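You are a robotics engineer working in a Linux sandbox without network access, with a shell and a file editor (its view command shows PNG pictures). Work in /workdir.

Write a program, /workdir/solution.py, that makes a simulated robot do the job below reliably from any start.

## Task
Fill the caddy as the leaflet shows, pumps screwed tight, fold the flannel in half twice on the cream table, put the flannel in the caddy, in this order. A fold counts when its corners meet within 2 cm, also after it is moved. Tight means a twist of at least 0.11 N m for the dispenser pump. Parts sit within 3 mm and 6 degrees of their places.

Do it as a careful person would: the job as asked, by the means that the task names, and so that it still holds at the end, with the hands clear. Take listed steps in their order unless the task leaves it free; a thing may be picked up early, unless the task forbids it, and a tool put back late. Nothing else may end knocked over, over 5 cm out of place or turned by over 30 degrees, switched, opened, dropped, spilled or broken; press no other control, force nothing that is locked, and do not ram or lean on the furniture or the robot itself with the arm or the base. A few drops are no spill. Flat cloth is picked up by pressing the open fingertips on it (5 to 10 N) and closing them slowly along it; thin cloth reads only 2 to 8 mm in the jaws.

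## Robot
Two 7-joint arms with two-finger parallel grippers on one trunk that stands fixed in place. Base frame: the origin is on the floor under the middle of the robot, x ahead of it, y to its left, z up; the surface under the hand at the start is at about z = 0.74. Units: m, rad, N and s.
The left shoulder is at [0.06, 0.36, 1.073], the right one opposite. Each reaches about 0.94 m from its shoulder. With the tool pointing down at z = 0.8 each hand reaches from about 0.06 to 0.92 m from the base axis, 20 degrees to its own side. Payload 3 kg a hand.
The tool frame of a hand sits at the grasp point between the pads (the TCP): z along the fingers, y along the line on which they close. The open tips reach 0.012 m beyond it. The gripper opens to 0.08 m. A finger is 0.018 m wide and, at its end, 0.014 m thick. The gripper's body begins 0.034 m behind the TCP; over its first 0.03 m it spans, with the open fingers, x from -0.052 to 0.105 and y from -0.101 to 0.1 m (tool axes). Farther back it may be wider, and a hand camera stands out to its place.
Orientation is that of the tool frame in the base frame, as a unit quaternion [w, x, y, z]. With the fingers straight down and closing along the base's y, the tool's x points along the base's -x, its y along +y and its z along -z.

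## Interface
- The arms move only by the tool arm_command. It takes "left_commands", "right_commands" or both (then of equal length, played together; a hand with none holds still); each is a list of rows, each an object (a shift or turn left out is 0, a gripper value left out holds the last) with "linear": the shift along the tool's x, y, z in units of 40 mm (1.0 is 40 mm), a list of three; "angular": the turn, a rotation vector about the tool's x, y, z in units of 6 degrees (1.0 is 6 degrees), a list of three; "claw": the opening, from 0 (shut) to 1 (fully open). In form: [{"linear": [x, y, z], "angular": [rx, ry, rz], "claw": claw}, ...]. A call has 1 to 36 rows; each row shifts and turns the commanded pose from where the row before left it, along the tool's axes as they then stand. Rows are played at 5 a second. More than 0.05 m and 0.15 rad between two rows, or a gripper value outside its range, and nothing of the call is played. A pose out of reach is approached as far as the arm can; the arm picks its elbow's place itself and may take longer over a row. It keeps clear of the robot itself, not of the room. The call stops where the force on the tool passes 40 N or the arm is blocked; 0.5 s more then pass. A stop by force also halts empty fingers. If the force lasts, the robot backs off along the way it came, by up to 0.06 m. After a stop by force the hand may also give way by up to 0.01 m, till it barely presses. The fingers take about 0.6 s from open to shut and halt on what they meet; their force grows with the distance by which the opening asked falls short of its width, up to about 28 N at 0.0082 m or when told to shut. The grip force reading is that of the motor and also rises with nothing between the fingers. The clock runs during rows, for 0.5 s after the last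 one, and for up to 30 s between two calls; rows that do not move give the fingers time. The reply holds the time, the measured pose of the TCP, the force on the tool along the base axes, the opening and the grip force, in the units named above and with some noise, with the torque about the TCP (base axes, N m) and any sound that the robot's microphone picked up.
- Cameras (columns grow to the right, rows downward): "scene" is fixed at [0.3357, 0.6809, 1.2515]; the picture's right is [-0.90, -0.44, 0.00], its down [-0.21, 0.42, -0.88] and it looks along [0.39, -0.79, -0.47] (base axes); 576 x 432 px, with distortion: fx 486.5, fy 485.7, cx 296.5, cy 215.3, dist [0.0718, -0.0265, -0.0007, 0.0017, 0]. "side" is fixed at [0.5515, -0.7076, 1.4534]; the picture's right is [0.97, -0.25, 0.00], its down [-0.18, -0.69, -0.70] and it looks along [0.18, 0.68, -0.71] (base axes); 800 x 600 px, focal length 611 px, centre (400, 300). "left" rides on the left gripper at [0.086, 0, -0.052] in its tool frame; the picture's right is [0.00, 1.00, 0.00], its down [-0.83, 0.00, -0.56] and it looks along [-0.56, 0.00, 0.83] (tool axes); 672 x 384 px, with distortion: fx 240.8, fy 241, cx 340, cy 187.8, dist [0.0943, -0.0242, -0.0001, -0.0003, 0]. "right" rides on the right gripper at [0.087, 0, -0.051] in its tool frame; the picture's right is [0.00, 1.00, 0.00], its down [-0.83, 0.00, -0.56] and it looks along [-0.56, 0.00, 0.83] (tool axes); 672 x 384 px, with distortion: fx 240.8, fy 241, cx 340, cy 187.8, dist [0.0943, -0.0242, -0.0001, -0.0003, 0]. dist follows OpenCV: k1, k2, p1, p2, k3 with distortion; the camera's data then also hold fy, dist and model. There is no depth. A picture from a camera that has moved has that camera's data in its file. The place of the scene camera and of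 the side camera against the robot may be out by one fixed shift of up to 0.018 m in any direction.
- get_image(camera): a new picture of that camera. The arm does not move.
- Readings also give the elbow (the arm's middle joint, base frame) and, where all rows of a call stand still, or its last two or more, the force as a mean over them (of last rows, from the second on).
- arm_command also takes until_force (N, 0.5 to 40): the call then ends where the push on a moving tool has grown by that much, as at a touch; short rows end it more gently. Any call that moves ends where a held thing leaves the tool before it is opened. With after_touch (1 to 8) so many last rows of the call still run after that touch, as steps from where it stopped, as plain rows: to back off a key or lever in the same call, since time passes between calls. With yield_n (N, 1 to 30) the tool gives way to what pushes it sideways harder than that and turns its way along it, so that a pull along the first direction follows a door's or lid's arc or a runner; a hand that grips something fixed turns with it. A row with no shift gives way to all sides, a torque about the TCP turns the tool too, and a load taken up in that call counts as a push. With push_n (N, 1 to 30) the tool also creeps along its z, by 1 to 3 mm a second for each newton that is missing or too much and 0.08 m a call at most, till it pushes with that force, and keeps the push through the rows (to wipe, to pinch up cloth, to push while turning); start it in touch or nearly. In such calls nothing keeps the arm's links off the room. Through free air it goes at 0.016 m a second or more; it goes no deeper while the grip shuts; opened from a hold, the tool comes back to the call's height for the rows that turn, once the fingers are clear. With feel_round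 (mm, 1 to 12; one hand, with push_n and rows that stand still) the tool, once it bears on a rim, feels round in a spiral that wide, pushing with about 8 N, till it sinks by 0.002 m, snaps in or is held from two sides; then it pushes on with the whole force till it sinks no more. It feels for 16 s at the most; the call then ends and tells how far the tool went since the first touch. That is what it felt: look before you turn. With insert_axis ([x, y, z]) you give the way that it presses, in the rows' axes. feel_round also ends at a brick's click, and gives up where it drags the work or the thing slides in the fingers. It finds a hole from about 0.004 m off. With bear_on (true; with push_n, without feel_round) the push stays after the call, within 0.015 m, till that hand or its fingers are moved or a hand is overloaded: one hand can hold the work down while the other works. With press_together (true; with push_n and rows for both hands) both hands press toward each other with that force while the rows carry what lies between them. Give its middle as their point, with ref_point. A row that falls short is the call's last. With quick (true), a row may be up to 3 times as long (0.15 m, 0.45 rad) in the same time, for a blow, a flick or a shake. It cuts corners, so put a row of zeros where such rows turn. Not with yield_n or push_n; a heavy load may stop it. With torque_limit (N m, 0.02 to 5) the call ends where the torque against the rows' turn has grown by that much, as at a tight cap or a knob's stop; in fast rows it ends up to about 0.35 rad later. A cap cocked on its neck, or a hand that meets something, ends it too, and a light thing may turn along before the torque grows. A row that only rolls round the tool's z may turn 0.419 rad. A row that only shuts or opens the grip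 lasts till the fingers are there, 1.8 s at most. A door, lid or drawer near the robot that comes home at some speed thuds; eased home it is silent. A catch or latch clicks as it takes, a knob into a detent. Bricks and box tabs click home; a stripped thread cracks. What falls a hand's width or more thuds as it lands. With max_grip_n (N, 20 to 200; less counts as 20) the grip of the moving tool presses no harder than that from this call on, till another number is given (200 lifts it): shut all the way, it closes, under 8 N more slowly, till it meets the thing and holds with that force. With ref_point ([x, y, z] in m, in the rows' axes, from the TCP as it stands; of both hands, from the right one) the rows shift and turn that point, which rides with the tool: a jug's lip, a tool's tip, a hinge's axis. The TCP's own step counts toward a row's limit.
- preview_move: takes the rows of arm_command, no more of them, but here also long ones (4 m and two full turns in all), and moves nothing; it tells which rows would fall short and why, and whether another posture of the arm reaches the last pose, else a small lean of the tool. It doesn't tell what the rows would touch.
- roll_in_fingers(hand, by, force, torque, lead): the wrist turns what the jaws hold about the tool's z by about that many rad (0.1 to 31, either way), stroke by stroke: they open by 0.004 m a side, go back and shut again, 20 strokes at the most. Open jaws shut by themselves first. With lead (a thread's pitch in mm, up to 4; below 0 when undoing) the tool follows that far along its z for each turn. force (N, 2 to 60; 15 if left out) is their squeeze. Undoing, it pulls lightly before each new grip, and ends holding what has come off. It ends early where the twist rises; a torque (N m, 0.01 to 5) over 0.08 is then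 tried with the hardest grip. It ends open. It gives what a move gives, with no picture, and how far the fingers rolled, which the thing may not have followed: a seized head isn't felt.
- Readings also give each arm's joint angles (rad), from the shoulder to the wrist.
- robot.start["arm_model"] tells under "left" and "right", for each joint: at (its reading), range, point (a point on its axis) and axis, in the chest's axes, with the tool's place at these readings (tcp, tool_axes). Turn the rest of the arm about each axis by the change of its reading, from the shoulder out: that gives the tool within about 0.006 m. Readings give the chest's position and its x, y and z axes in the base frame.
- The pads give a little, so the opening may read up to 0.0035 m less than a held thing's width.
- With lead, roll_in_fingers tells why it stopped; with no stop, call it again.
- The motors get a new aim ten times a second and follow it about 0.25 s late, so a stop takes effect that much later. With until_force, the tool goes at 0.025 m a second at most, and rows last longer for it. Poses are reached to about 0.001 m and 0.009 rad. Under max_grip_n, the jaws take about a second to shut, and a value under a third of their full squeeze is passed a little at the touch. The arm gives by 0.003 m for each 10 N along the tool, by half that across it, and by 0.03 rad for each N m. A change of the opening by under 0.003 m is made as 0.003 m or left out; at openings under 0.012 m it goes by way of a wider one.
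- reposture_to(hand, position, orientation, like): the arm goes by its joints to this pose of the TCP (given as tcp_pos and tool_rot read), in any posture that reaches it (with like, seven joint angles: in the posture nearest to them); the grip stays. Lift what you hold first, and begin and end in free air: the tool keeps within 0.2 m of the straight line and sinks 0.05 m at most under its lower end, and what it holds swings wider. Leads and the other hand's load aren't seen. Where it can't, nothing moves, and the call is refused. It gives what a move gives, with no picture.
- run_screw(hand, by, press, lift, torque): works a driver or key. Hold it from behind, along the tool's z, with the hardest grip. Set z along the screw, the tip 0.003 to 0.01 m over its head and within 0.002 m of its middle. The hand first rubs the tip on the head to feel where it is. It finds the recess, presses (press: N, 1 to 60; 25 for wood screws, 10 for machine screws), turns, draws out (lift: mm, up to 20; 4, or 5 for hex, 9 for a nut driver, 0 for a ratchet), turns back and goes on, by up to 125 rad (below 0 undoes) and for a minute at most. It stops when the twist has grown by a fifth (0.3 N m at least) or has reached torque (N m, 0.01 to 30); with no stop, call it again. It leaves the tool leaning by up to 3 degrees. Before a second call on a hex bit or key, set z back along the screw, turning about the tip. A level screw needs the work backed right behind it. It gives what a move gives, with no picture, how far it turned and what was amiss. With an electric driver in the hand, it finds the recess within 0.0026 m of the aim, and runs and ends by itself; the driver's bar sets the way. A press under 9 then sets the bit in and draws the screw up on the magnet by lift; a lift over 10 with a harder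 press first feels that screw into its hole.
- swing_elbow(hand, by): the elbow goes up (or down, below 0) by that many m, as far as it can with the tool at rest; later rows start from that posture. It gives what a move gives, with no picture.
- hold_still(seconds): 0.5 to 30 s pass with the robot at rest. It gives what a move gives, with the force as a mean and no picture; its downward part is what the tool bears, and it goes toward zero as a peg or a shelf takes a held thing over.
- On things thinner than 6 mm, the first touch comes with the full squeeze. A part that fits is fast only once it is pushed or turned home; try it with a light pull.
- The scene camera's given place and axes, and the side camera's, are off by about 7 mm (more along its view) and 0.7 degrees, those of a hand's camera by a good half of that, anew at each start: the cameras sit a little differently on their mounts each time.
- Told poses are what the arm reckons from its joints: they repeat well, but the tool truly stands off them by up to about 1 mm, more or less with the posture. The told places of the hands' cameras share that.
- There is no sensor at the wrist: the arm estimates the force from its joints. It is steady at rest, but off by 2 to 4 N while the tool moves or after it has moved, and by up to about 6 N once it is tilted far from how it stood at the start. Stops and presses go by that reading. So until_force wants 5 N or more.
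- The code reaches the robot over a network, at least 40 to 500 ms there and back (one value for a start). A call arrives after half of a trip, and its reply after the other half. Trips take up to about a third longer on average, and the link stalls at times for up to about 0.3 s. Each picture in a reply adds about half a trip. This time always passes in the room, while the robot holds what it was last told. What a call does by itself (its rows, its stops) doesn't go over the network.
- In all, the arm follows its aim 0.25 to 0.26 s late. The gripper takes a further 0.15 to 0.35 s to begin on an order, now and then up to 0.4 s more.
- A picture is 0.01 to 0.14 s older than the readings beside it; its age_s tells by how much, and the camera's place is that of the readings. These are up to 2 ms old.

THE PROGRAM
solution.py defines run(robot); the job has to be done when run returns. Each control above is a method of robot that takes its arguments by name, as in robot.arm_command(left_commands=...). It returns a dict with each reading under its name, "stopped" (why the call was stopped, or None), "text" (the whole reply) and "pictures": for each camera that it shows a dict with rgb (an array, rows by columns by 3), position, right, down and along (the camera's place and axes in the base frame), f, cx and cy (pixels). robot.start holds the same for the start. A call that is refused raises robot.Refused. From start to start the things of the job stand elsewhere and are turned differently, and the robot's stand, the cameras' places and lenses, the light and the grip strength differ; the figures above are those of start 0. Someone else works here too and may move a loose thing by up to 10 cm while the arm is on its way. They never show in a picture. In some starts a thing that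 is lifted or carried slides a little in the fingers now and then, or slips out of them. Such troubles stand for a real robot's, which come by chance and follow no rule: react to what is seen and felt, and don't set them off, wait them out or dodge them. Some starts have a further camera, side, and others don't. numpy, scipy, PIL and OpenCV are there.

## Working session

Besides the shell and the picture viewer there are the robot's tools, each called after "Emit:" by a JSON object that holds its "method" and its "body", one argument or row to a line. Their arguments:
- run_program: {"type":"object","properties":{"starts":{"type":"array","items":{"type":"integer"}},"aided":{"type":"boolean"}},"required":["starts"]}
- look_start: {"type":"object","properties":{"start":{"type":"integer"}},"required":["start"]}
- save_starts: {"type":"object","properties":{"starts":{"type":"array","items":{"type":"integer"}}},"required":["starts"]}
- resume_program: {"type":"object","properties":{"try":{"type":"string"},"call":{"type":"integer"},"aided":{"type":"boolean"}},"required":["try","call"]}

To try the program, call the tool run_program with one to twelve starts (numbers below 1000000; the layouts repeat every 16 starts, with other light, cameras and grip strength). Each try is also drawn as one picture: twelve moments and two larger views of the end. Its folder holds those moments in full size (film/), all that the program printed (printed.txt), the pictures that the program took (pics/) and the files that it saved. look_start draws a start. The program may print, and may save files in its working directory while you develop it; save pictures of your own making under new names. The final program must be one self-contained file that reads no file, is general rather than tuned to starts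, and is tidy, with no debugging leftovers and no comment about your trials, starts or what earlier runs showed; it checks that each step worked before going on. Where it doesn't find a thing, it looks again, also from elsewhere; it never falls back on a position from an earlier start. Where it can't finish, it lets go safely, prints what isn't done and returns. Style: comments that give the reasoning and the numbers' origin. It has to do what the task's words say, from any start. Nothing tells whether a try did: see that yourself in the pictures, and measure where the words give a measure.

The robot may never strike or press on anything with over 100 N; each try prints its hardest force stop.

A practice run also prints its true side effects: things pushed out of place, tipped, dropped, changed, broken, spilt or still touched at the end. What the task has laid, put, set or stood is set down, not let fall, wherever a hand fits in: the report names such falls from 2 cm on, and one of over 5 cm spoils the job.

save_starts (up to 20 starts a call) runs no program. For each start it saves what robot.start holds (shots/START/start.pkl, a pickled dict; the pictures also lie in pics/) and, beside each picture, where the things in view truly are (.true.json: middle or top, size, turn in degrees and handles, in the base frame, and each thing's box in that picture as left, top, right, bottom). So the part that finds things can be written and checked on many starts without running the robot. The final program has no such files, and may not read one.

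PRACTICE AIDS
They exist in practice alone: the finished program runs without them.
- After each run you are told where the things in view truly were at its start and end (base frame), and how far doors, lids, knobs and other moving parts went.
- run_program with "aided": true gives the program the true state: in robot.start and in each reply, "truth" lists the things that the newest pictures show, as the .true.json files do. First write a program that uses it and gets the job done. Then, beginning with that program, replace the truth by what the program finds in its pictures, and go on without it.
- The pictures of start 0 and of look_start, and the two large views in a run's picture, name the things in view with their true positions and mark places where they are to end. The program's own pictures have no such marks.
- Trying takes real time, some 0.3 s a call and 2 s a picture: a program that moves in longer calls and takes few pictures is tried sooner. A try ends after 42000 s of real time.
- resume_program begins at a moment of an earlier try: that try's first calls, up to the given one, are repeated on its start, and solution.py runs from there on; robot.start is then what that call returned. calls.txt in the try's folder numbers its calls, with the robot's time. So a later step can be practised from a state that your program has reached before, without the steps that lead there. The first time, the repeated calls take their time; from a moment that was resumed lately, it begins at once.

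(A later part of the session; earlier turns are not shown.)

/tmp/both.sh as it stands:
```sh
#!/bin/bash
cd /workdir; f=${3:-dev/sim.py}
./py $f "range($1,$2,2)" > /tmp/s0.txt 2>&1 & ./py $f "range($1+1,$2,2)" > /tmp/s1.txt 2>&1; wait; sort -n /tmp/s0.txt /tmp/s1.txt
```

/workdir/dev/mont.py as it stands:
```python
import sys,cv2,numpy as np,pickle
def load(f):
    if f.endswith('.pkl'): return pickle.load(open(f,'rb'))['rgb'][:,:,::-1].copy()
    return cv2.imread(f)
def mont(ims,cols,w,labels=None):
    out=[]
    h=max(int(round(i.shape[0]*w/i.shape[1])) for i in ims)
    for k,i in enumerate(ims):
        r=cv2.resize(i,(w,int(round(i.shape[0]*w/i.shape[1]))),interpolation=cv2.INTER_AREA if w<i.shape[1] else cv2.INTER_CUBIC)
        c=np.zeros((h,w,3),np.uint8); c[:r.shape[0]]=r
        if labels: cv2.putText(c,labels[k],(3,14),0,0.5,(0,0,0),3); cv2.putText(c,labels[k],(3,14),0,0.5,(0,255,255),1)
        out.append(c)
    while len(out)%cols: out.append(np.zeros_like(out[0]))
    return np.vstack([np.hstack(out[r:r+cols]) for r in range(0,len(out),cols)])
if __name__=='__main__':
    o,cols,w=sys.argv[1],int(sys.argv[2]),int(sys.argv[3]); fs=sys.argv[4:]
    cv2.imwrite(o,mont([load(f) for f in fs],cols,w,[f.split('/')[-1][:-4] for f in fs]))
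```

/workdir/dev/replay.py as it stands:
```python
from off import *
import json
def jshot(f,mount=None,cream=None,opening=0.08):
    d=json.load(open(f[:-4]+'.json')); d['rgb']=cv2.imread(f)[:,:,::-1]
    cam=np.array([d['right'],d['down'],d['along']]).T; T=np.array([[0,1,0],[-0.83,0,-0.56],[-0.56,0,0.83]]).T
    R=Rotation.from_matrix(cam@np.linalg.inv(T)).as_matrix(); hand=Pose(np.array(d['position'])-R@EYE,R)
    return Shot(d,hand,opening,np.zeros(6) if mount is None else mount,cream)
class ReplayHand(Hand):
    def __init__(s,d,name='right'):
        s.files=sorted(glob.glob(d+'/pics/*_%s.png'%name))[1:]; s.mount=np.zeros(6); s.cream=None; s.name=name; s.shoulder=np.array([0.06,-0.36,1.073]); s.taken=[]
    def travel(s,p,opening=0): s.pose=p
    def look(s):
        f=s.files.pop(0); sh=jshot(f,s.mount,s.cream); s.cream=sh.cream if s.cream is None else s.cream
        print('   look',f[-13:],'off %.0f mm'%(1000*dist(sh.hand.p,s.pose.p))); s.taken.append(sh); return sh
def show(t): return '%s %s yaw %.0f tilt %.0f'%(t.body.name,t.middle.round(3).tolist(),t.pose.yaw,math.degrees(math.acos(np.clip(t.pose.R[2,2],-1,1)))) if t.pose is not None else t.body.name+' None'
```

Emit:
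{"method": "run_program", "body": {
  "starts": [1014,580,1028,1029,1030,1031,1032,1033,1034,1035,1036,1037]
}}

```text
start 1014: the program ran to its end; ended at 650 s after 252 calls; force stops 0; side effects: none; picture: runs/054_start1014/film.png
truly, at the start (base frame, m): caddy middle [0.826, -0.237, 0.755], turned -108.0 degrees; hand wash bottle middle [0.612, -0.203, 0.789], turned -68.0 degrees; hand lotion bottle middle [0.608, -0.318, 0.789], turned -85.0 degrees; soap bar middle [0.604, -0.095, 0.771], turned 28.0 degrees; dispenser pump middle [0.72, -0.471, 0.805], turned -97.0 degrees; dispenser pump middle [0.713, -0.531, 0.805], turned -97.0 degrees; flannel middle [0.765, 0.273, 0.761], its own corners [[0.864, 0.297, 0.744], [0.808, 0.173, 0.743], [0.818, 0.22, 0.769], [0.692, 0.39, 0.743]], 31% lying open; cream table top [0.915, -0.02, 0.74], turned -90.0 degrees; caddy top [0.817, -0.267, 0.746], turned -108.0 degrees; pump holder middle [0.724, -0.502, 0.777], turned -97.0 degrees
truly, at the end (base frame, m): caddy middle [0.824, -0.274, 0.755], turned -108.0 degrees; hand wash bottle middle [0.788, -0.162, 0.795], turned -108.0 degrees; hand lotion bottle middle [0.917, -0.203, 0.795], turned -108.0 degrees; soap bar middle [0.853, -0.182, 0.777], turned 72.0 degrees; dispenser pump middle [0.91, -0.201, 0.822], turned -101.0 degrees; dispenser pump middle [0.781, -0.16, 0.822], turned -107.0 degrees; flannel middle [0.805, -0.3, 0.759], its own corners [[0.723, -0.339, 0.768], [0.723, -0.339, 0.76], [0.722, -0.342, 0.755], [0.725, -0.338, 0.749]], 27% lying open; cream table top [0.915, -0.02, 0.74], turned -90.0 degrees; caddy top [0.814, -0.304, 0.746], turned -108.0 degrees; pump holder middle [0.724, -0.502, 0.777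], turned -97.0 degrees
Trying again: the hand wash slipped out of the fingers

start 580: the program ran to its end; ended at 677 s after 425 calls; force stops 0; side effects: none; picture: runs/054_start580/film.png
truly, at the start (base frame, m): caddy middle [0.851, -0.329, 0.755], turned -92.0 degrees; hand wash bottle middle [0.633, -0.181, 0.789], turned -79.0 degrees; hand lotion bottle middle [0.636, -0.295, 0.789], turned -102.0 degrees; soap bar middle [0.705, -0.157, 0.771], turned 8.0 degrees; dispenser pump middle [0.639, -0.427, 0.805], turned -108.0 degrees; dispenser pump middle [0.62, -0.484, 0.805], turned -108.0 degrees; flannel middle [0.765, 0.273, 0.761], its own corners [[0.864, 0.296, 0.744], [0.808, 0.173, 0.743], [0.818, 0.22, 0.769], [0.692, 0.39, 0.743]], 31% lying open; cream table top [0.915, -0.02, 0.74], turned -90.0 degrees; caddy top [0.85, -0.36, 0.746], turned -92.0 degrees; pump holder middle [0.636, -0.457, 0.777], turned -108.0 degrees
truly, at the end (base frame, m): caddy middle [0.834, -0.306, 0.755], turned -93.0 degrees; hand wash bottle middle [0.77, -0.207, 0.795], turned -93.0 degrees; hand lotion bottle middle [0.906, -0.213, 0.795], turned 177.0 degrees; soap bar middle [0.838, -0.209, 0.777], turned -93.0 degrees; dispenser pump middle [0.899, -0.213, 0.822], turned -84.0 degrees; dispenser pump middle [0.763, -0.206, 0.822], turned -92.0 degrees; flannel middle [0.825, -0.342, 0.759], its own corners [[0.755, -0.397, 0.771], [0.759, -0.403, 0.762], [0.748, -0.398, 0.754], [0.748, -0.391, 0.749]], 27% lying open; cream table top [0.915, -0.02, 0.74], turned -90.0 degrees; caddy top [0.833, -0.337, 0.746], turned -93.0 degrees; pump holder middle [0.636, -0.457, 0.777], turned -108.0 degrees

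start 1028: the program ran to its end; ended at 689 s after 242 calls; force stops 0; side effects: none; picture: runs/054_start1028/film.png
truly, at the start (base frame, m): caddy middle [0.851, -0.329, 0.755], turned -92.0 degrees; hand wash bottle middle [0.633, -0.181, 0.789], turned -79.0 degrees; hand lotion bottle middle [0.636, -0.295, 0.789], turned -102.0 degrees; soap bar middle [0.705, -0.157, 0.771], turned 8.0 degrees; dispenser pump middle [0.639, -0.427, 0.805], turned -108.0 degrees; dispenser pump middle [0.62, -0.484, 0.805], turned -108.0 degrees; flannel middle [0.765, 0.273, 0.761], its own corners [[0.864, 0.296, 0.744], [0.808, 0.173, 0.743], [0.818, 0.22, 0.769], [0.692, 0.39, 0.743]], 31% lying open; cream table top [0.915, -0.02, 0.74], turned -90.0 degrees; caddy top [0.85, -0.36, 0.746], turned -92.0 degrees; pump holder middle [0.636, -0.457, 0.777], turned -108.0 degrees
truly, at the end (base frame, m): caddy middle [0.836, -0.306, 0.755], turned -93.0 degrees; hand wash bottle middle [0.773, -0.206, 0.795], turned -93.0 degrees; hand lotion bottle middle [0.909, -0.213, 0.795], turned 177.0 degrees; soap bar middle [0.841, -0.21, 0.777], turned -93.0 degrees; dispenser pump middle [0.902, -0.213, 0.822], turned -90.0 degrees; dispenser pump middle [0.766, -0.206, 0.822], turned -91.0 degrees; flannel middle [0.821, -0.335, 0.759], its own corners [[0.751, -0.39, 0.772], [0.749, -0.394, 0.762], [0.748, -0.392, 0.755], [0.749, -0.389, 0.749]], 26% lying open; cream table top [0.915, -0.02, 0.74], turned -90.0 degrees; caddy top [0.835, -0.337, 0.746], turned -93.0 degrees; pump holder middle [0.636, -0.457, 0.777], turned -108.0 degrees

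start 1029: the program ran to its end; ended at 638 s after 230 calls; force stops 0; side effects: none; picture: runs/054_start1029/film.png
truly, at the start (base frame, m): caddy middle [0.816, -0.211, 0.755], turned -87.0 degrees; hand wash bottle middle [0.613, -0.192, 0.789], turned -92.0 degrees; hand lotion bottle middle [0.647, -0.305, 0.789], turned -75.0 degrees; soap bar middle [0.597, -0.13, 0.771], turned 3.0 degrees; dispenser pump middle [0.677, -0.401, 0.805], turned -122.0 degrees; dispenser pump middle [0.645, -0.451, 0.805], turned -122.0 degrees; flannel middle [0.765, 0.273, 0.761], its own corners [[0.864, 0.297, 0.744], [0.808, 0.173, 0.743], [0.818, 0.22, 0.769], [0.692, 0.39, 0.743]], 31% lying open; cream table top [0.915, -0.02, 0.74], turned -90.0 degrees; caddy top [0.818, -0.242, 0.746], turned -87.0 degrees; pump holder middle [0.667, -0.43, 0.777], turned -122.0 degrees
truly, at the end (base frame, m): caddy middle [0.821, -0.232, 0.755], turned -98.0 degrees; hand wash bottle middle [0.765, -0.127, 0.795], turned -98.0 degrees; hand lotion bottle middle [0.901, -0.146, 0.795], turned -8.0 degrees; soap bar middle [0.833, -0.137, 0.777], turned 83.0 degrees; dispenser pump middle [0.894, -0.146, 0.822], turned -89.0 degrees; dispenser pump middle [0.758, -0.126, 0.822], turned -95.0 degrees; flannel middle [0.809, -0.261, 0.76], its own corners [[0.731, -0.306, 0.769], [0.738, -0.311, 0.762], [0.734, -0.315, 0.754], [0.73, -0.308, 0.749]], 26% lying open; cream table top [0.915, -0.02, 0.74], turned -90.0 degrees; caddy top [0.816, -0.262, 0.746], turned -98.0 degrees; pump holder middle [0.667, -0.43, 0.777], turned -122.0 degrees

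start 1030: the program ran to its end; ended at 699 s after 274 calls; force stops 0; side effects: none; picture: runs/054_start1030/film.png
truly, at the start (base frame, m): caddy middle [0.826, -0.237, 0.755], turned -108.0 degrees; hand wash bottle middle [0.612, -0.203, 0.789], turned -68.0 degrees; hand lotion bottle middle [0.608, -0.318, 0.789], turned -85.0 degrees; soap bar middle [0.604, -0.095, 0.771], turned 28.0 degrees; dispenser pump middle [0.72, -0.471, 0.805], turned -97.0 degrees; dispenser pump middle [0.713, -0.531, 0.805], turned -97.0 degrees; flannel middle [0.765, 0.273, 0.761], its own corners [[0.864, 0.296, 0.744], [0.808, 0.173, 0.743], [0.818, 0.22, 0.769], [0.692, 0.39, 0.743]], 31% lying open; cream table top [0.915, -0.02, 0.74], turned -90.0 degrees; caddy top [0.816, -0.267, 0.746], turned -108.0 degrees
truly, at the end (base frame, m): caddy middle [0.822, -0.261, 0.755], turned -107.0 degrees; hand wash bottle middle [0.785, -0.148, 0.795], turned -107.0 degrees; hand lotion bottle middle [0.916, -0.19, 0.795], turned -107.0 degrees; soap bar middle [0.851, -0.17, 0.777], turned 72.0 degrees; dispenser pump middle [0.909, -0.189, 0.822], turned -101.0 degrees; dispenser pump middle [0.778, -0.146, 0.822], turned -103.0 degrees; flannel middle [0.81, -0.288, 0.76], its own corners [[0.727, -0.326, 0.768], [0.727, -0.32, 0.761], [0.725, -0.33, 0.754], [0.726, -0.323, 0.749]], 26% lying open; cream table top [0.915, -0.02, 0.74], turned -90.0 degrees; caddy top [0.813, -0.29, 0.746], turned -107.0 degrees; pump holder middle [0.723, -0.502, 0.777], turned -97.0 degrees
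Trying again: the hand wash slipped out of the fingers

start 1031: the program ran to its end; ended at 1572 s after 633 calls; force stops 0; side effects: basin cloth on the floor; picture: runs/054_start1031/film.png
truly, at the start (base frame, m): caddy middle [0.822, -0.213, 0.755], turned -98.0 degrees; hand wash bottle middle [0.655, -0.182, 0.789], turned -87.0 degrees; hand lotion bottle middle [0.608, -0.307, 0.789], turned -91.0 degrees; soap bar middle [0.636, -0.024, 0.771], turned 32.0 degrees; dispenser pump middle [0.629, -0.403, 0.805], turned -98.0 degrees; dispenser pump middle [0.621, -0.462, 0.805], turned -98.0 degrees; flannel middle [0.765, 0.273, 0.761], its own corners [[0.864, 0.296, 0.744], [0.808, 0.173, 0.743], [0.818, 0.22, 0.769], [0.692, 0.39, 0.743]], 31% lying open; cream table top [0.915, -0.02, 0.74], turned -90.0 degrees; caddy top [0.817, -0.244, 0.746], turned -98.0 degrees; pump holder middle [0.632, -0.433, 0.777], turned -98.0 degrees
truly, at the end (base frame, m): caddy middle [0.817, -0.271, 0.755], turned -89.0 degrees; hand wash bottle middle [0.748, -0.176, 0.795], turned -89.0 degrees; hand lotion bottle middle [0.882, -0.172, 0.795], turned 1.0 degrees; soap bar middle [0.814, -0.174, 0.777], turned 91.0 degrees; dispenser pump middle [0.875, -0.173, 0.822], turned -80.0 degrees; dispenser pump middle [0.74, -0.176, 0.822], turned -89.0 degrees; flannel middle [0.56, 0.468, 0.011], its own corners [[0.498, 0.58, 0.005], [0.722, 0.447, 0.003], [0.637, 0.495, 0.008], [0.451, 0.481, 0.024]], 46% lying open; cream table top [0.915, -0.02, 0.74], turned -90.0 degrees; caddy top [0.818, -0.302, 0.746], turned -89.0 degrees; pump holder middle [0.632, -0.433, 0.777], turned -98.0 degrees
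Trying again: the flannel is not between the fingers
Folding anew: the flannel's corners lie 21 mm apart.
Trying again: the flannel does not come to lie neatly
Trying again: the lower hem does not lie flat
Trying again: the flannel is not between the fingers
Trying again: no corner of the flannel is within reach
Trying again: an arm fell short of its aim
Stopped: an arm fell short of its aim. Not done: fold the flannel twice; slide the caddy back; lay the flannel in the caddy; see it lie neatly there

start 1032: the program ran to its end; ended at 1507 s after 574 calls; force stops 0; side effects: none; picture: runs/054_start1032/film.png
truly, at the start (base frame, m): caddy middle [0.852, -0.306, 0.755], turned -106.0 degrees; hand wash bottle middle [0.65, -0.189, 0.789], turned -106.0 degrees; hand lotion bottle middle [0.673, -0.277, 0.789], turned -104.0 degrees; soap bar middle [0.721, -0.101, 0.771], turned 0.0 degrees; dispenser pump middle [0.655, -0.45, 0.805], turned -90.0 degrees; dispenser pump middle [0.655, -0.51, 0.805], turned -90.0 degrees; flannel middle [0.765, 0.273, 0.761], its own corners [[0.864, 0.296, 0.744], [0.808, 0.173, 0.743], [0.818, 0.22, 0.769], [0.692, 0.39, 0.743]], 31% lying open; cream table top [0.915, -0.02, 0.74], turned -90.0 degrees; caddy top [0.843, -0.336, 0.746], turned -106.0 degrees; pump holder middle [0.662, -0.48, 0.777], turned -90.0 degrees
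truly, at the end (base frame, m): caddy middle [0.828, -0.292, 0.755], turned -95.0 degrees; hand wash bottle middle [0.769, -0.19, 0.795], turned 175.0 degrees; hand lotion bottle middle [0.903, -0.201, 0.795], turned -95.0 degrees; soap bar middle [0.836, -0.196, 0.777], turned -95.0 degrees; dispenser pump middle [0.896, -0.202, 0.822], turned -87.0 degrees; dispenser pump middle [0.762, -0.19, 0.822], turned -90.0 degrees; flannel middle [0.825, -0.322, 0.759], its own corners [[0.757, -0.368, 0.763], [0.746, -0.368, 0.77], [0.732, -0.361, 0.758], [0.75, -0.372, 0.757]], 28% lying open; cream table top [0.915, -0.02, 0.74], turned -90.0 degrees; caddy top [0.825, -0.323, 0.746], turned -95.0 degrees; pump holder middle [0.662, -0.48, 0.777], turned -90.0 degrees
Folding anew: the flannel's corners lie 18 mm apart.
Trying again: an arm fell short of its aim
Trying again: the flannel is not between the fingers
Folding anew: the flannel's corners lie 20 mm apart.
Folding anew: the flannel's corners lie 58 mm apart.
Trying again: the flannel is not between the fingers
Trying again: the flannel is not between the fingers

start 1033: the program ran to its end; ended at 1790 s after 662 calls; force stops 0; side effects: none; picture: runs/054_start1033/film.png
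truly, at the start (base frame, m): caddy middle [0.839, -0.325, 0.755], turned -75.0 degrees; hand wash bottle middle [0.636, -0.204, 0.789], turned -79.0 degrees; hand lotion bottle middle [0.614, -0.285, 0.789], turned -64.0 degrees; soap bar middle [0.719, -0.008, 0.771], turned -9.0 degrees; dispenser pump middle [0.627, -0.363, 0.805], turned -90.0 degrees; dispenser pump middle [0.627, -0.423, 0.805], turned -90.0 degrees; flannel middle [0.765, 0.273, 0.761], its own corners [[0.864, 0.297, 0.744], [0.808, 0.173, 0.743], [0.818, 0.22, 0.769], [0.692, 0.39, 0.743]], 31% lying open; cream table top [0.915, -0.02, 0.74], turned -90.0 degrees; caddy top [0.847, -0.355, 0.746], turned -75.0 degrees; pump holder middle [0.634, -0.393, 0.777], turned -90.0 degrees
truly, at the end (base frame, m): caddy middle [0.82, -0.326, 0.755], turned -75.0 degrees; hand wash bottle middle [0.731, -0.249, 0.795], turned 15.0 degrees; hand lotion bottle middle [0.86, -0.215, 0.795], turned 15.0 degrees; soap bar middle [0.795, -0.233, 0.777], turned -75.0 degrees; dispenser pump middle [0.854, -0.218, 0.822], turned -67.0 degrees; dispenser pump middle [0.724, -0.252, 0.822], turned -71.0 degrees; flannel middle [0.833, -0.353, 0.759], its own corners [[0.759, -0.423, 0.75], [0.777, -0.425, 0.755], [0.782, -0.415, 0.761], [0.765, -0.414, 0.761]], 28% lying open; cream table top [0.915, -0.02, 0.74], turned -90.0 degrees; caddy top [0.828, -0.356, 0.746], turned -75.0 degrees; pump holder middle [0.634, -0.393, 0.777], turned -90.0 degrees
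Trying again: the soap slipped out of the fingers
Folding anew: the flannel's corners lie 51 mm apart.
Trying again: the flannel does not come to lie neatly
Folding anew: the flannel's corners lie 23 mm apart.
Folding anew: the flannel's corners lie 19 mm apart.
Folding anew: the flannel's corners lie 19 mm apart.
Trying again: the flannel does not come to lie neatly
Not done: the flannel's corners lie 44 mm apart.

start 1034: the program ran to its end; ended at 475 s after 249 calls; force stops 0; side effects: basin lotion broken; picture: runs/054_start1034/film.png
truly, at the start (base frame, m): caddy middle [0.791, -0.174, 0.755], turned -97.0 degrees; hand wash bottle middle [0.631, -0.203, 0.789], turned -83.0 degrees; hand lotion bottle middle [0.622, -0.326, 0.789], turned -71.0 degrees; soap bar middle [0.634, -0.068, 0.771], turned -27.0 degrees; dispenser pump middle [0.625, -0.404, 0.805], turned -103.0 degrees; dispenser pump middle [0.611, -0.463, 0.805], turned -103.0 degrees; flannel middle [0.765, 0.273, 0.761], its own corners [[0.864, 0.297, 0.744], [0.808, 0.173, 0.743], [0.818, 0.22, 0.769], [0.692, 0.39, 0.743]], 31% lying open; cream table top [0.915, -0.02, 0.74], turned -90.0 degrees; caddy top [0.788, -0.205, 0.746], turned -97.0 degrees; pump holder middle [0.625, -0.435, 0.777], turned -103.0 degrees
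truly, at the end (base frame, m): caddy middle [0.692, -0.154, 0.755], turned -97.0 degrees; hand wash bottle middle [0.636, -0.051, 0.795], turned -98.0 degrees; hand lotion bottle middle [15.783, -5.301, -59.954], turned -49.0 degrees; soap bar middle [0.703, -0.059, 0.777], turned 83.0 degrees; dispenser pump middle [0.625, -0.404, 0.805], turned -103.0 degrees; dispenser pump middle [0.611, -0.463, 0.805], turned -103.0 degrees; flannel middle [0.765, 0.273, 0.761], its own corners [[0.864, 0.297, 0.744], [0.808, 0.173, 0.743], [0.818, 0.22, 0.769], [0.692, 0.39, 0.743]], 31% lying open; cream table top [0.915, -0.02, 0.74], turned -90.0 degrees; caddy top [0.689, -0.184, 0.746], turned -97.0 degrees; pump holder middle [0.625, -0.435, 0.777], turned -103.0 degrees
Trying again: the hand lotion slipped out of the fingers
Trying again: the hand lotion slipped out of the fingers
Trying again: the hand lotion was not found
Trying again: the hand lotion was not found
Trying again: the hand lotion was not found
Trying again: the hand lotion was not found
Stopped: the hand lotion was not found. Not done: put the hand lotion in its pocket; screw a pump onto the hand lotion; screw a pump onto the hand wash; make room beside the caddy; fold the flannel twice; slide the caddy back; lay the flannel in the caddy; see it lie neatly there

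start 1035: the program ran to its end; ended at 716 s after 242 calls; force stops 0; side effects: none; picture: runs/054_start1035/film.png
truly, at the start (base frame, m): caddy middle [0.851, -0.273, 0.755], turned -112.0 degrees; hand wash bottle middle [0.655, -0.184, 0.789], turned -67.0 degrees; hand lotion bottle middle [0.64, -0.303, 0.789], turned -53.0 degrees; soap bar middle [0.637, -0.066, 0.771], turned -25.0 degrees; dispenser pump middle [0.647, -0.439, 0.805], turned -91.0 degrees; dispenser pump middle [0.646, -0.499, 0.805], turned -91.0 degrees; flannel middle [0.765, 0.273, 0.761], its own corners [[0.864, 0.297, 0.744], [0.808, 0.173, 0.743], [0.818, 0.22, 0.769], [0.692, 0.39, 0.743]], 31% lying open; cream table top [0.915, -0.02, 0.74], turned -90.0 degrees; caddy top [0.84, -0.302, 0.746], turned -112.0 degrees; pump holder middle [0.654, -0.469, 0.777], turned -91.0 degrees
truly, at the end (base frame, m): caddy middle [0.83, -0.281, 0.755], turned -103.0 degrees; hand wash bottle middle [0.785, -0.171, 0.795], turned -103.0 degrees; hand lotion bottle middle [0.918, -0.201, 0.795], turned -103.0 degrees; soap bar middle [0.851, -0.187, 0.777], turned -103.0 degrees; dispenser pump middle [0.911, -0.2, 0.822], turned -99.0 degrees; dispenser pump middle [0.778, -0.17, 0.822], turned -102.0 degrees; flannel middle [0.814, -0.31, 0.76], its own corners [[0.738, -0.353, 0.77], [0.741, -0.355, 0.762], [0.73, -0.356, 0.755], [0.732, -0.354, 0.749]], 26% lying open; cream table top [0.915, -0.02, 0.74], turned -90.0 degrees; caddy top [0.823, -0.311, 0.746], turned -103.0 degrees; pump holder middle [0.654, -0.469, 0.777], turned -91.0 degrees

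start 1036: the program ran to its end; ended at 705 s after 250 calls; force stops 0; side effects: none; picture: runs/054_start1036/film.png
truly, at the start (base frame, m): caddy middle [0.842, -0.214, 0.755], turned -118.0 degrees; hand wash bottle middle [0.636, -0.197, 0.789], turned -74.0 degrees; hand lotion bottle middle [0.634, -0.278, 0.789], turned -70.0 degrees; soap bar middle [0.641, -0.035, 0.771], turned 1.0 degrees; dispenser pump middle [0.688, -0.47, 0.805], turned -65.0 degrees; dispenser pump middle [0.714, -0.524, 0.805], turned -65.0 degrees; flannel middle [0.765, 0.273, 0.761], its own corners [[0.864, 0.297, 0.744], [0.808, 0.173, 0.743], [0.818, 0.22, 0.769], [0.692, 0.39, 0.743]], 31% lying open; cream table top [0.915, -0.02, 0.74], turned -90.0 degrees; caddy top [0.827, -0.242, 0.746], turned -118.0 degrees; pump holder middle [0.707, -0.494, 0.777], turned -65.0 degrees
truly, at the end (base frame, m): caddy middle [0.824, -0.224, 0.755], turned -112.0 degrees; hand wash bottle middle [0.797, -0.108, 0.795], turned -21.0 degrees; hand lotion bottle middle [0.923, -0.16, 0.795], turned -112.0 degrees; soap bar middle [0.86, -0.135, 0.777], turned -113.0 degrees; dispenser pump middle [0.916, -0.158, 0.822], turned -110.0 degrees; dispenser pump middle [0.791, -0.106, 0.822], turned -106.0 degrees; flannel middle [0.805, -0.246, 0.759], its own corners [[0.722, -0.284, 0.77], [0.721, -0.287, 0.761], [0.721, -0.276, 0.755], [0.724, -0.275, 0.749]], 27% lying open; cream table top [0.915, -0.02, 0.74], turned -90.0 degrees; caddy top [0.812, -0.252, 0.746], turned -112.0 degrees; pump holder middle [0.707, -0.494, 0.777], turned -65.0 degrees
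Trying again: the caddy is not where it was

start 1037: the program ran to its end; ended at 720 s after 238 calls; force stops 0; side effects: none; picture: runs/054_start1037/film.png
truly, at the start (base frame, m): caddy middle [0.829, -0.294, 0.755], turned -82.0 degrees; hand wash bottle middle [0.643, -0.196, 0.789], turned -90.0 degrees; hand lotion bottle middle [0.628, -0.305, 0.789], turned -67.0 degrees; soap bar middle [0.726, -0.001, 0.771], turned 16.0 degrees; dispenser pump middle [0.636, -0.395, 0.805], turned -72.0 degrees; dispenser pump middle [0.655, -0.452, 0.805], turned -72.0 degrees; flannel middle [0.765, 0.273, 0.761], its own corners [[0.864, 0.296, 0.744], [0.808, 0.173, 0.743], [0.818, 0.22, 0.769], [0.692, 0.39, 0.743]], 31% lying open; cream table top [0.915, -0.02, 0.74], turned -90.0 degrees; caddy top [0.833, -0.325, 0.746], turned -82.0 degrees; pump holder middle [0.652, -0.421, 0.777], turned -72.0 degrees
truly, at the end (base frame, m): caddy middle [0.803, -0.287, 0.755], turned -73.0 degrees; hand wash bottle middle [0.71, -0.214, 0.795], turned -73.0 degrees; hand lotion bottle middle [0.838, -0.175, 0.795], turned 17.0 degrees; soap bar middle [0.774, -0.195, 0.777], turned -73.0 degrees; dispenser pump middle [0.832, -0.177, 0.822], turned -75.0 degrees; dispenser pump middle [0.704, -0.217, 0.822], turned -70.0 degrees; flannel middle [0.812, -0.314, 0.758], its own corners [[0.763, -0.39, 0.77], [0.771, -0.398, 0.761], [0.765, -0.393, 0.755], [0.765, -0.388, 0.749]], 27% lying open; cream table top [0.915, -0.02, 0.74], turned -90.0 degrees; caddy top [0.812, -0.317, 0.746], turned -73.0 degrees; pump holder middle [0.652, -0.421, 0.777], turned -72.0 degrees
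Trying again: the hand lotion is not where it was
```

```bash
cd /workdir; cat > /tmp/mv.py <<'E'
import sys; sys.path.insert(0,'/workdir/dev')
import cv2,glob
from mont import mont
d,a,b,cols,w=sys.argv[1],int(sys.argv[2]),int(sys.argv[3]),int(sys.argv[4]),int(sys.argv[5])
fs=sorted(glob.glob('/workdir/runs/%s/pics/*.png'%d)); fs=[f for f in fs if ('left' in f or 'right' in f) and a<=int(f.split('/')[-1][:3])<=b]
if len(sys.argv)>6:
    import json
    fs=[f for f in fs if 'left' in f and abs(json.load(open(f[:-4]+'.json'))['position'][2]-1.072)<0.004]
    ims=[cv2.imread(f)[0:260,170:520] for f in fs]
else: ims=[cv2.imread(f) for f in fs]
print(len(fs)); cv2.imwrite('/workdir/v/%s.png'%(sys.argv[7] if len(sys.argv)>7 else 'a'),mont(ims,cols,w,[f.split('/')[-1][:5] for f in fs]))
E
python3 /tmp/mv.py 054_start1031 150 999 8 220 over a; python3 /tmp/mv.py 054_start1032 150 999 8 220 over b;  python3 /tmp/mv.py 054_start1033 150 999 8 220 over c; sed -i 's/05\[23\]/05[234]/' /tmp/p4.py; sed -i "s/d=glob.glob('runs\/05\[234\]_start%d'%k)/d=sorted(glob.glob('runs\/05[234]_start%d'%k))[::-1]/" /tmp/p4.py; /tmp/both.sh 1028 1038 /tmp/p4.py
```

```text
28
25
27
1028 est  -6   0 | -10  -1 |   0   0 | 10  9 
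1029 est   1  -4 |   2   1 |  -1  -0 |  5 12 
1030 est  -2  -4 |  -7   7 |  -4  -2 | 12  9 
1031 est   7  -2 |   4  -0 |   7  13 | 15 19 
1032 est   3   7 |   6  11 |  -3   8 | 12 16 
1032 est  -1   4 | -11  19 |  43  -4 | 59 53 (refolded)
1032 est  -5  -2 | -16   2 |   2   5 | 18 16 (refolded)
1032 est  16  -5 |  -1  -4 |   6  -4 | 18 25 (refolded)
1033 est   3   6 |  -8  16 | -25  33 | 42 43 
1033 est  -5   6 |   7   4 |  -2   9 | 12 17 (refolded)
1033 est  -6   5 |   4  18 |  -6   9 | 18 18 (refolded)
1033 est  41  -0 |  10  -8 |   9  -3 | 41 48 (refolded)
1033 est -14   8 | -19  11 | -12   5 | 22 11 (refolded)
1035 est  -1   7 |   8   5 |   2   4 |  9 17 
1036 est -11   1 | -15  -7 |  -9 -11 | 17 15 
1037 est  -7  -1 |  -9  -6 | -11  -0 | 11 14 
```

View /workdir/v/a.png

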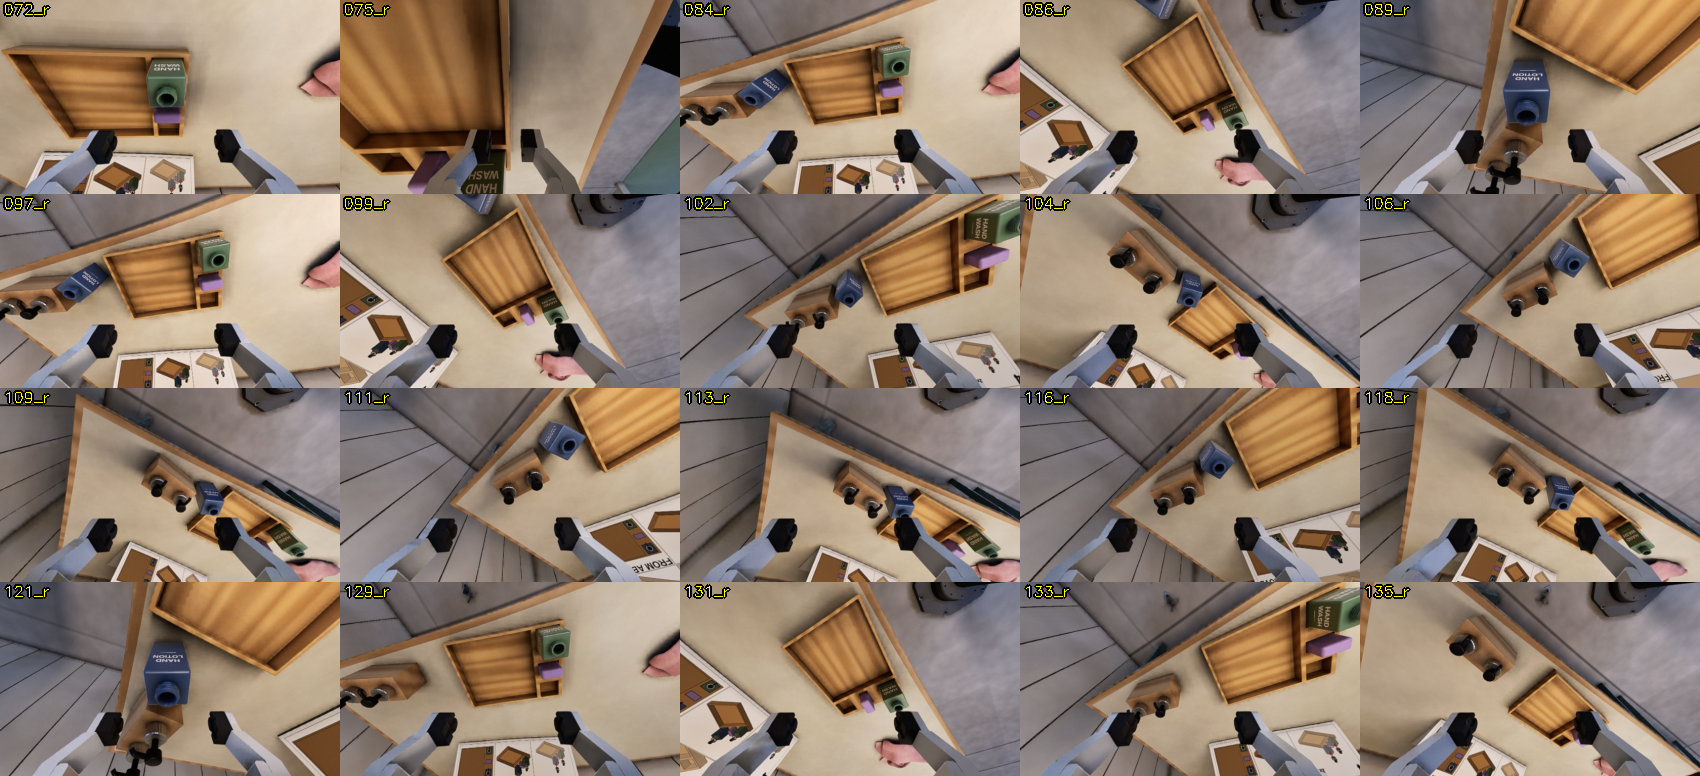

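View /workdir/v/b.png

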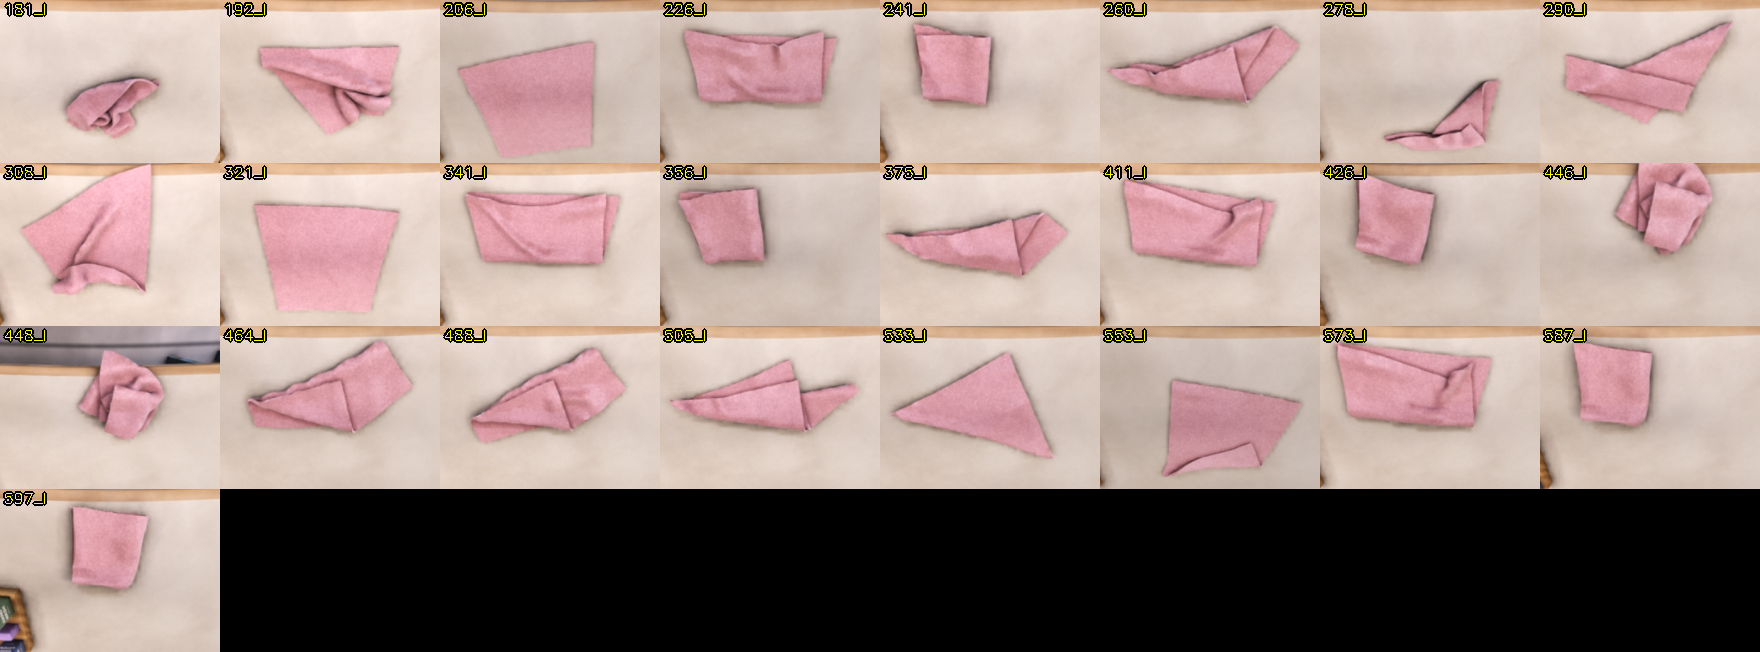

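View /workdir/v/c.png

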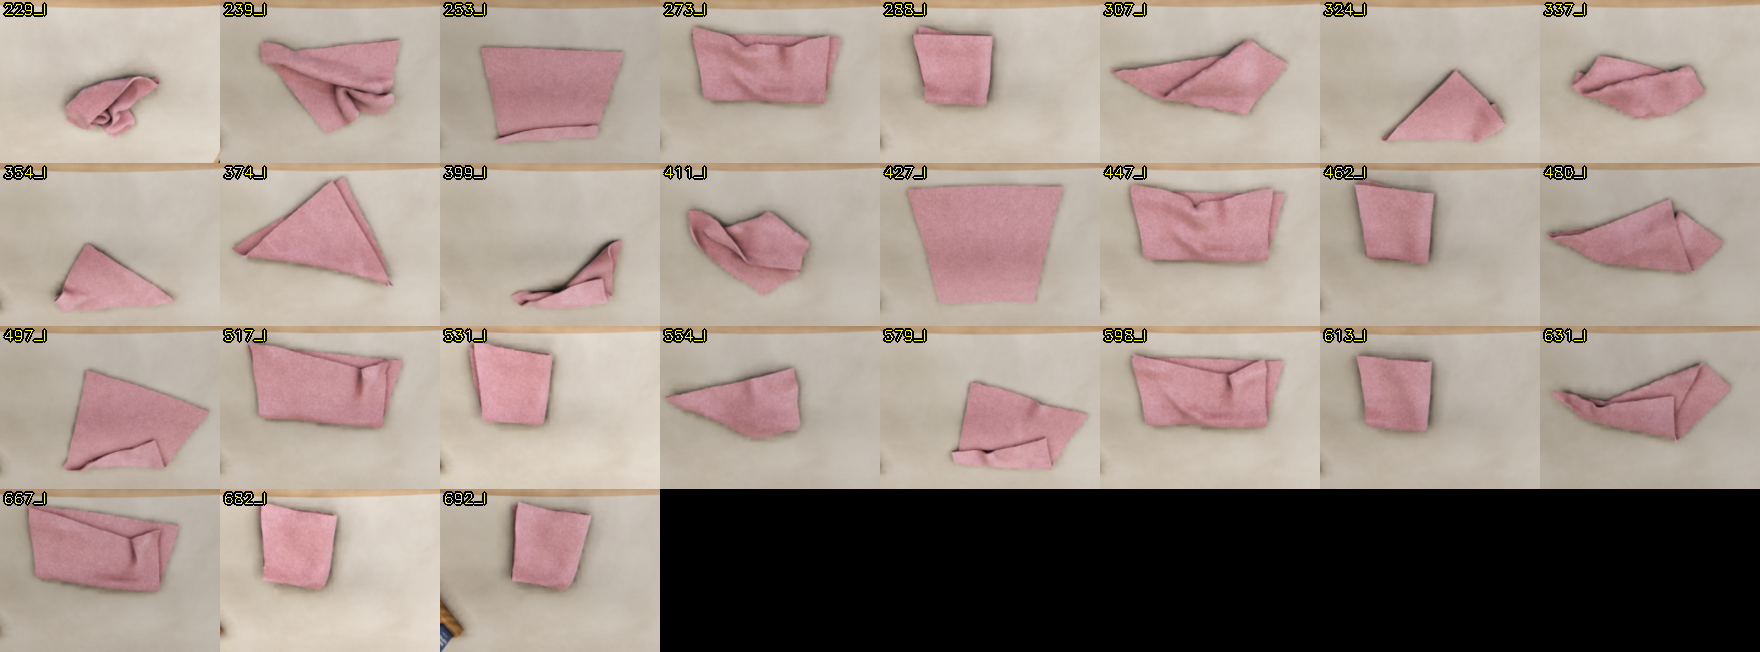

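View /workdir/runs/054_start1034/film.png

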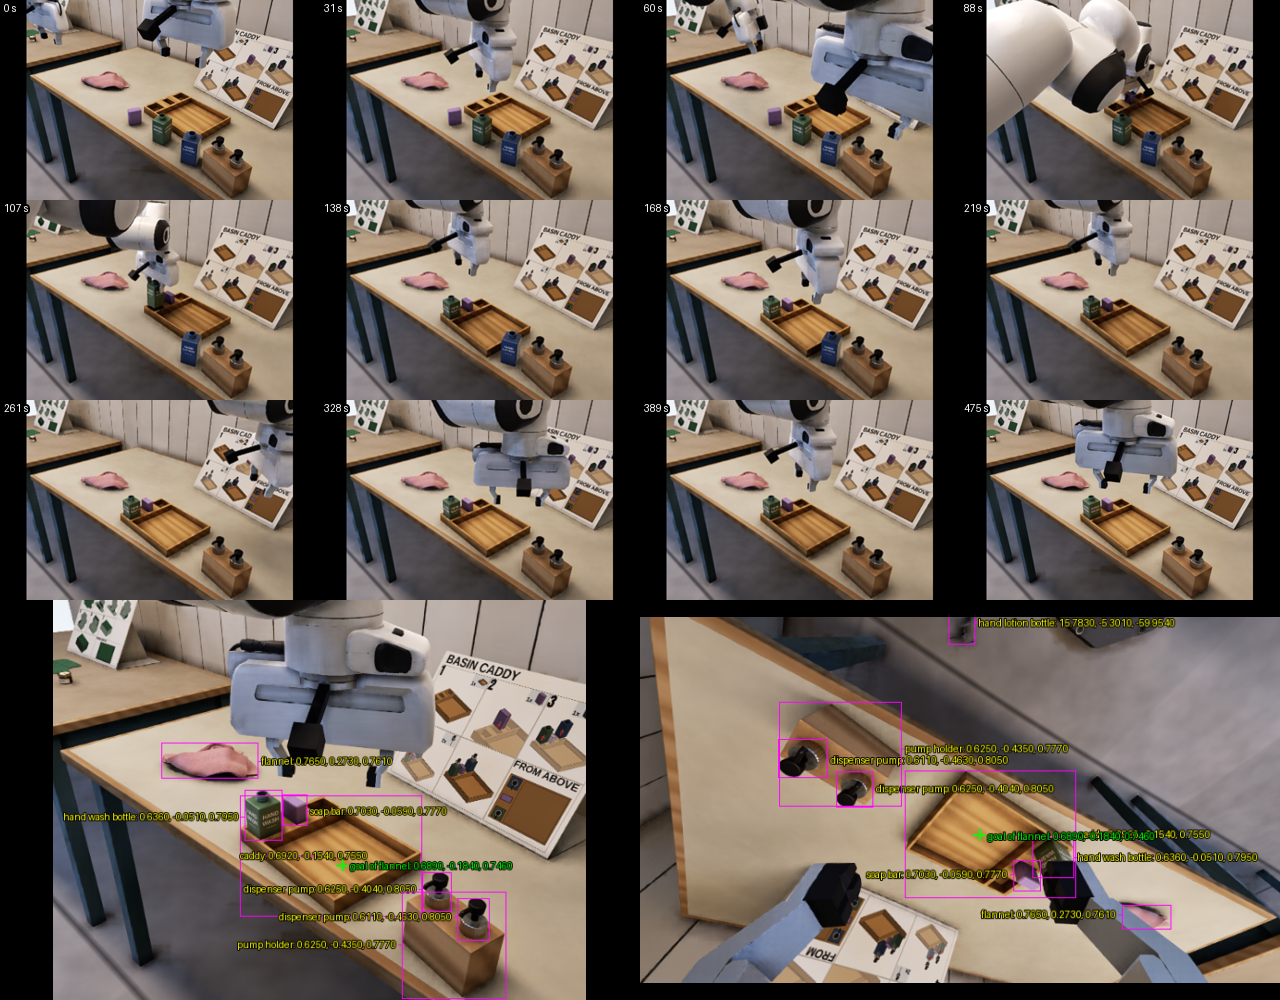

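```bash
cd /workdir; md5sum solution.py; python3 - <<'E'
for d in ('054_start1034',):
    L=[l.split() for l in open('/workdir/runs/%s/calls.txt'%d) if l[0].isdigit()]
    p=0;o=[]
    for l in L:
        t=float(l[1]); o.append(('%s@%.0f:%.1f'%(l[0],t,t-p) if l[3][0]=='a' else 'G' if l[3][0]=='g' else l[3][:4]+'%.0f'%(t-p))); p=t
    print(d,' '.join(o[55:125]))
E
python3 /tmp/mv.py 054_start1034 72 135 5 340
```

```text
52cdc990c7266329d10ef749f6afe799  solution.py
054_start1034 56@114:1.7 G 58@121:7.6 G 60@125:3.1 61@126:1.3 62@131:4.7 63@133:2.1 64@134:1.3 65@138:3.8 G 67@141:3.1 G 69@147:5.7 G 71@150:3.2 72@152:1.9 73@154:1.8 74@157:2.4 75@158:0.9 76@160:2.5 G 78@163:3.1 G 80@168:4.0 G 82@171:3.0 G 84@175:4.1 G 86@179:3.1 G 88@182:3.4 G 90@186:3.1 G 92@193:7.6 G 94@197:3.1 G 96@206:9.3 G 98@210:3.5 99@212:1.8 100@214:1.7 101@215:1.5 102@216:1.1 103@219:2.6 G 105@222:3.1 G 107@226:4.1 G 109@230:3.1 G 111@233:2.9 G 113@236:3.0 G 115@240:3.6 G 117@243:3.0 G 119@247:3.9 G 121@251:3.1 G 123@254:2.9 G 125@257:3.1
20
```

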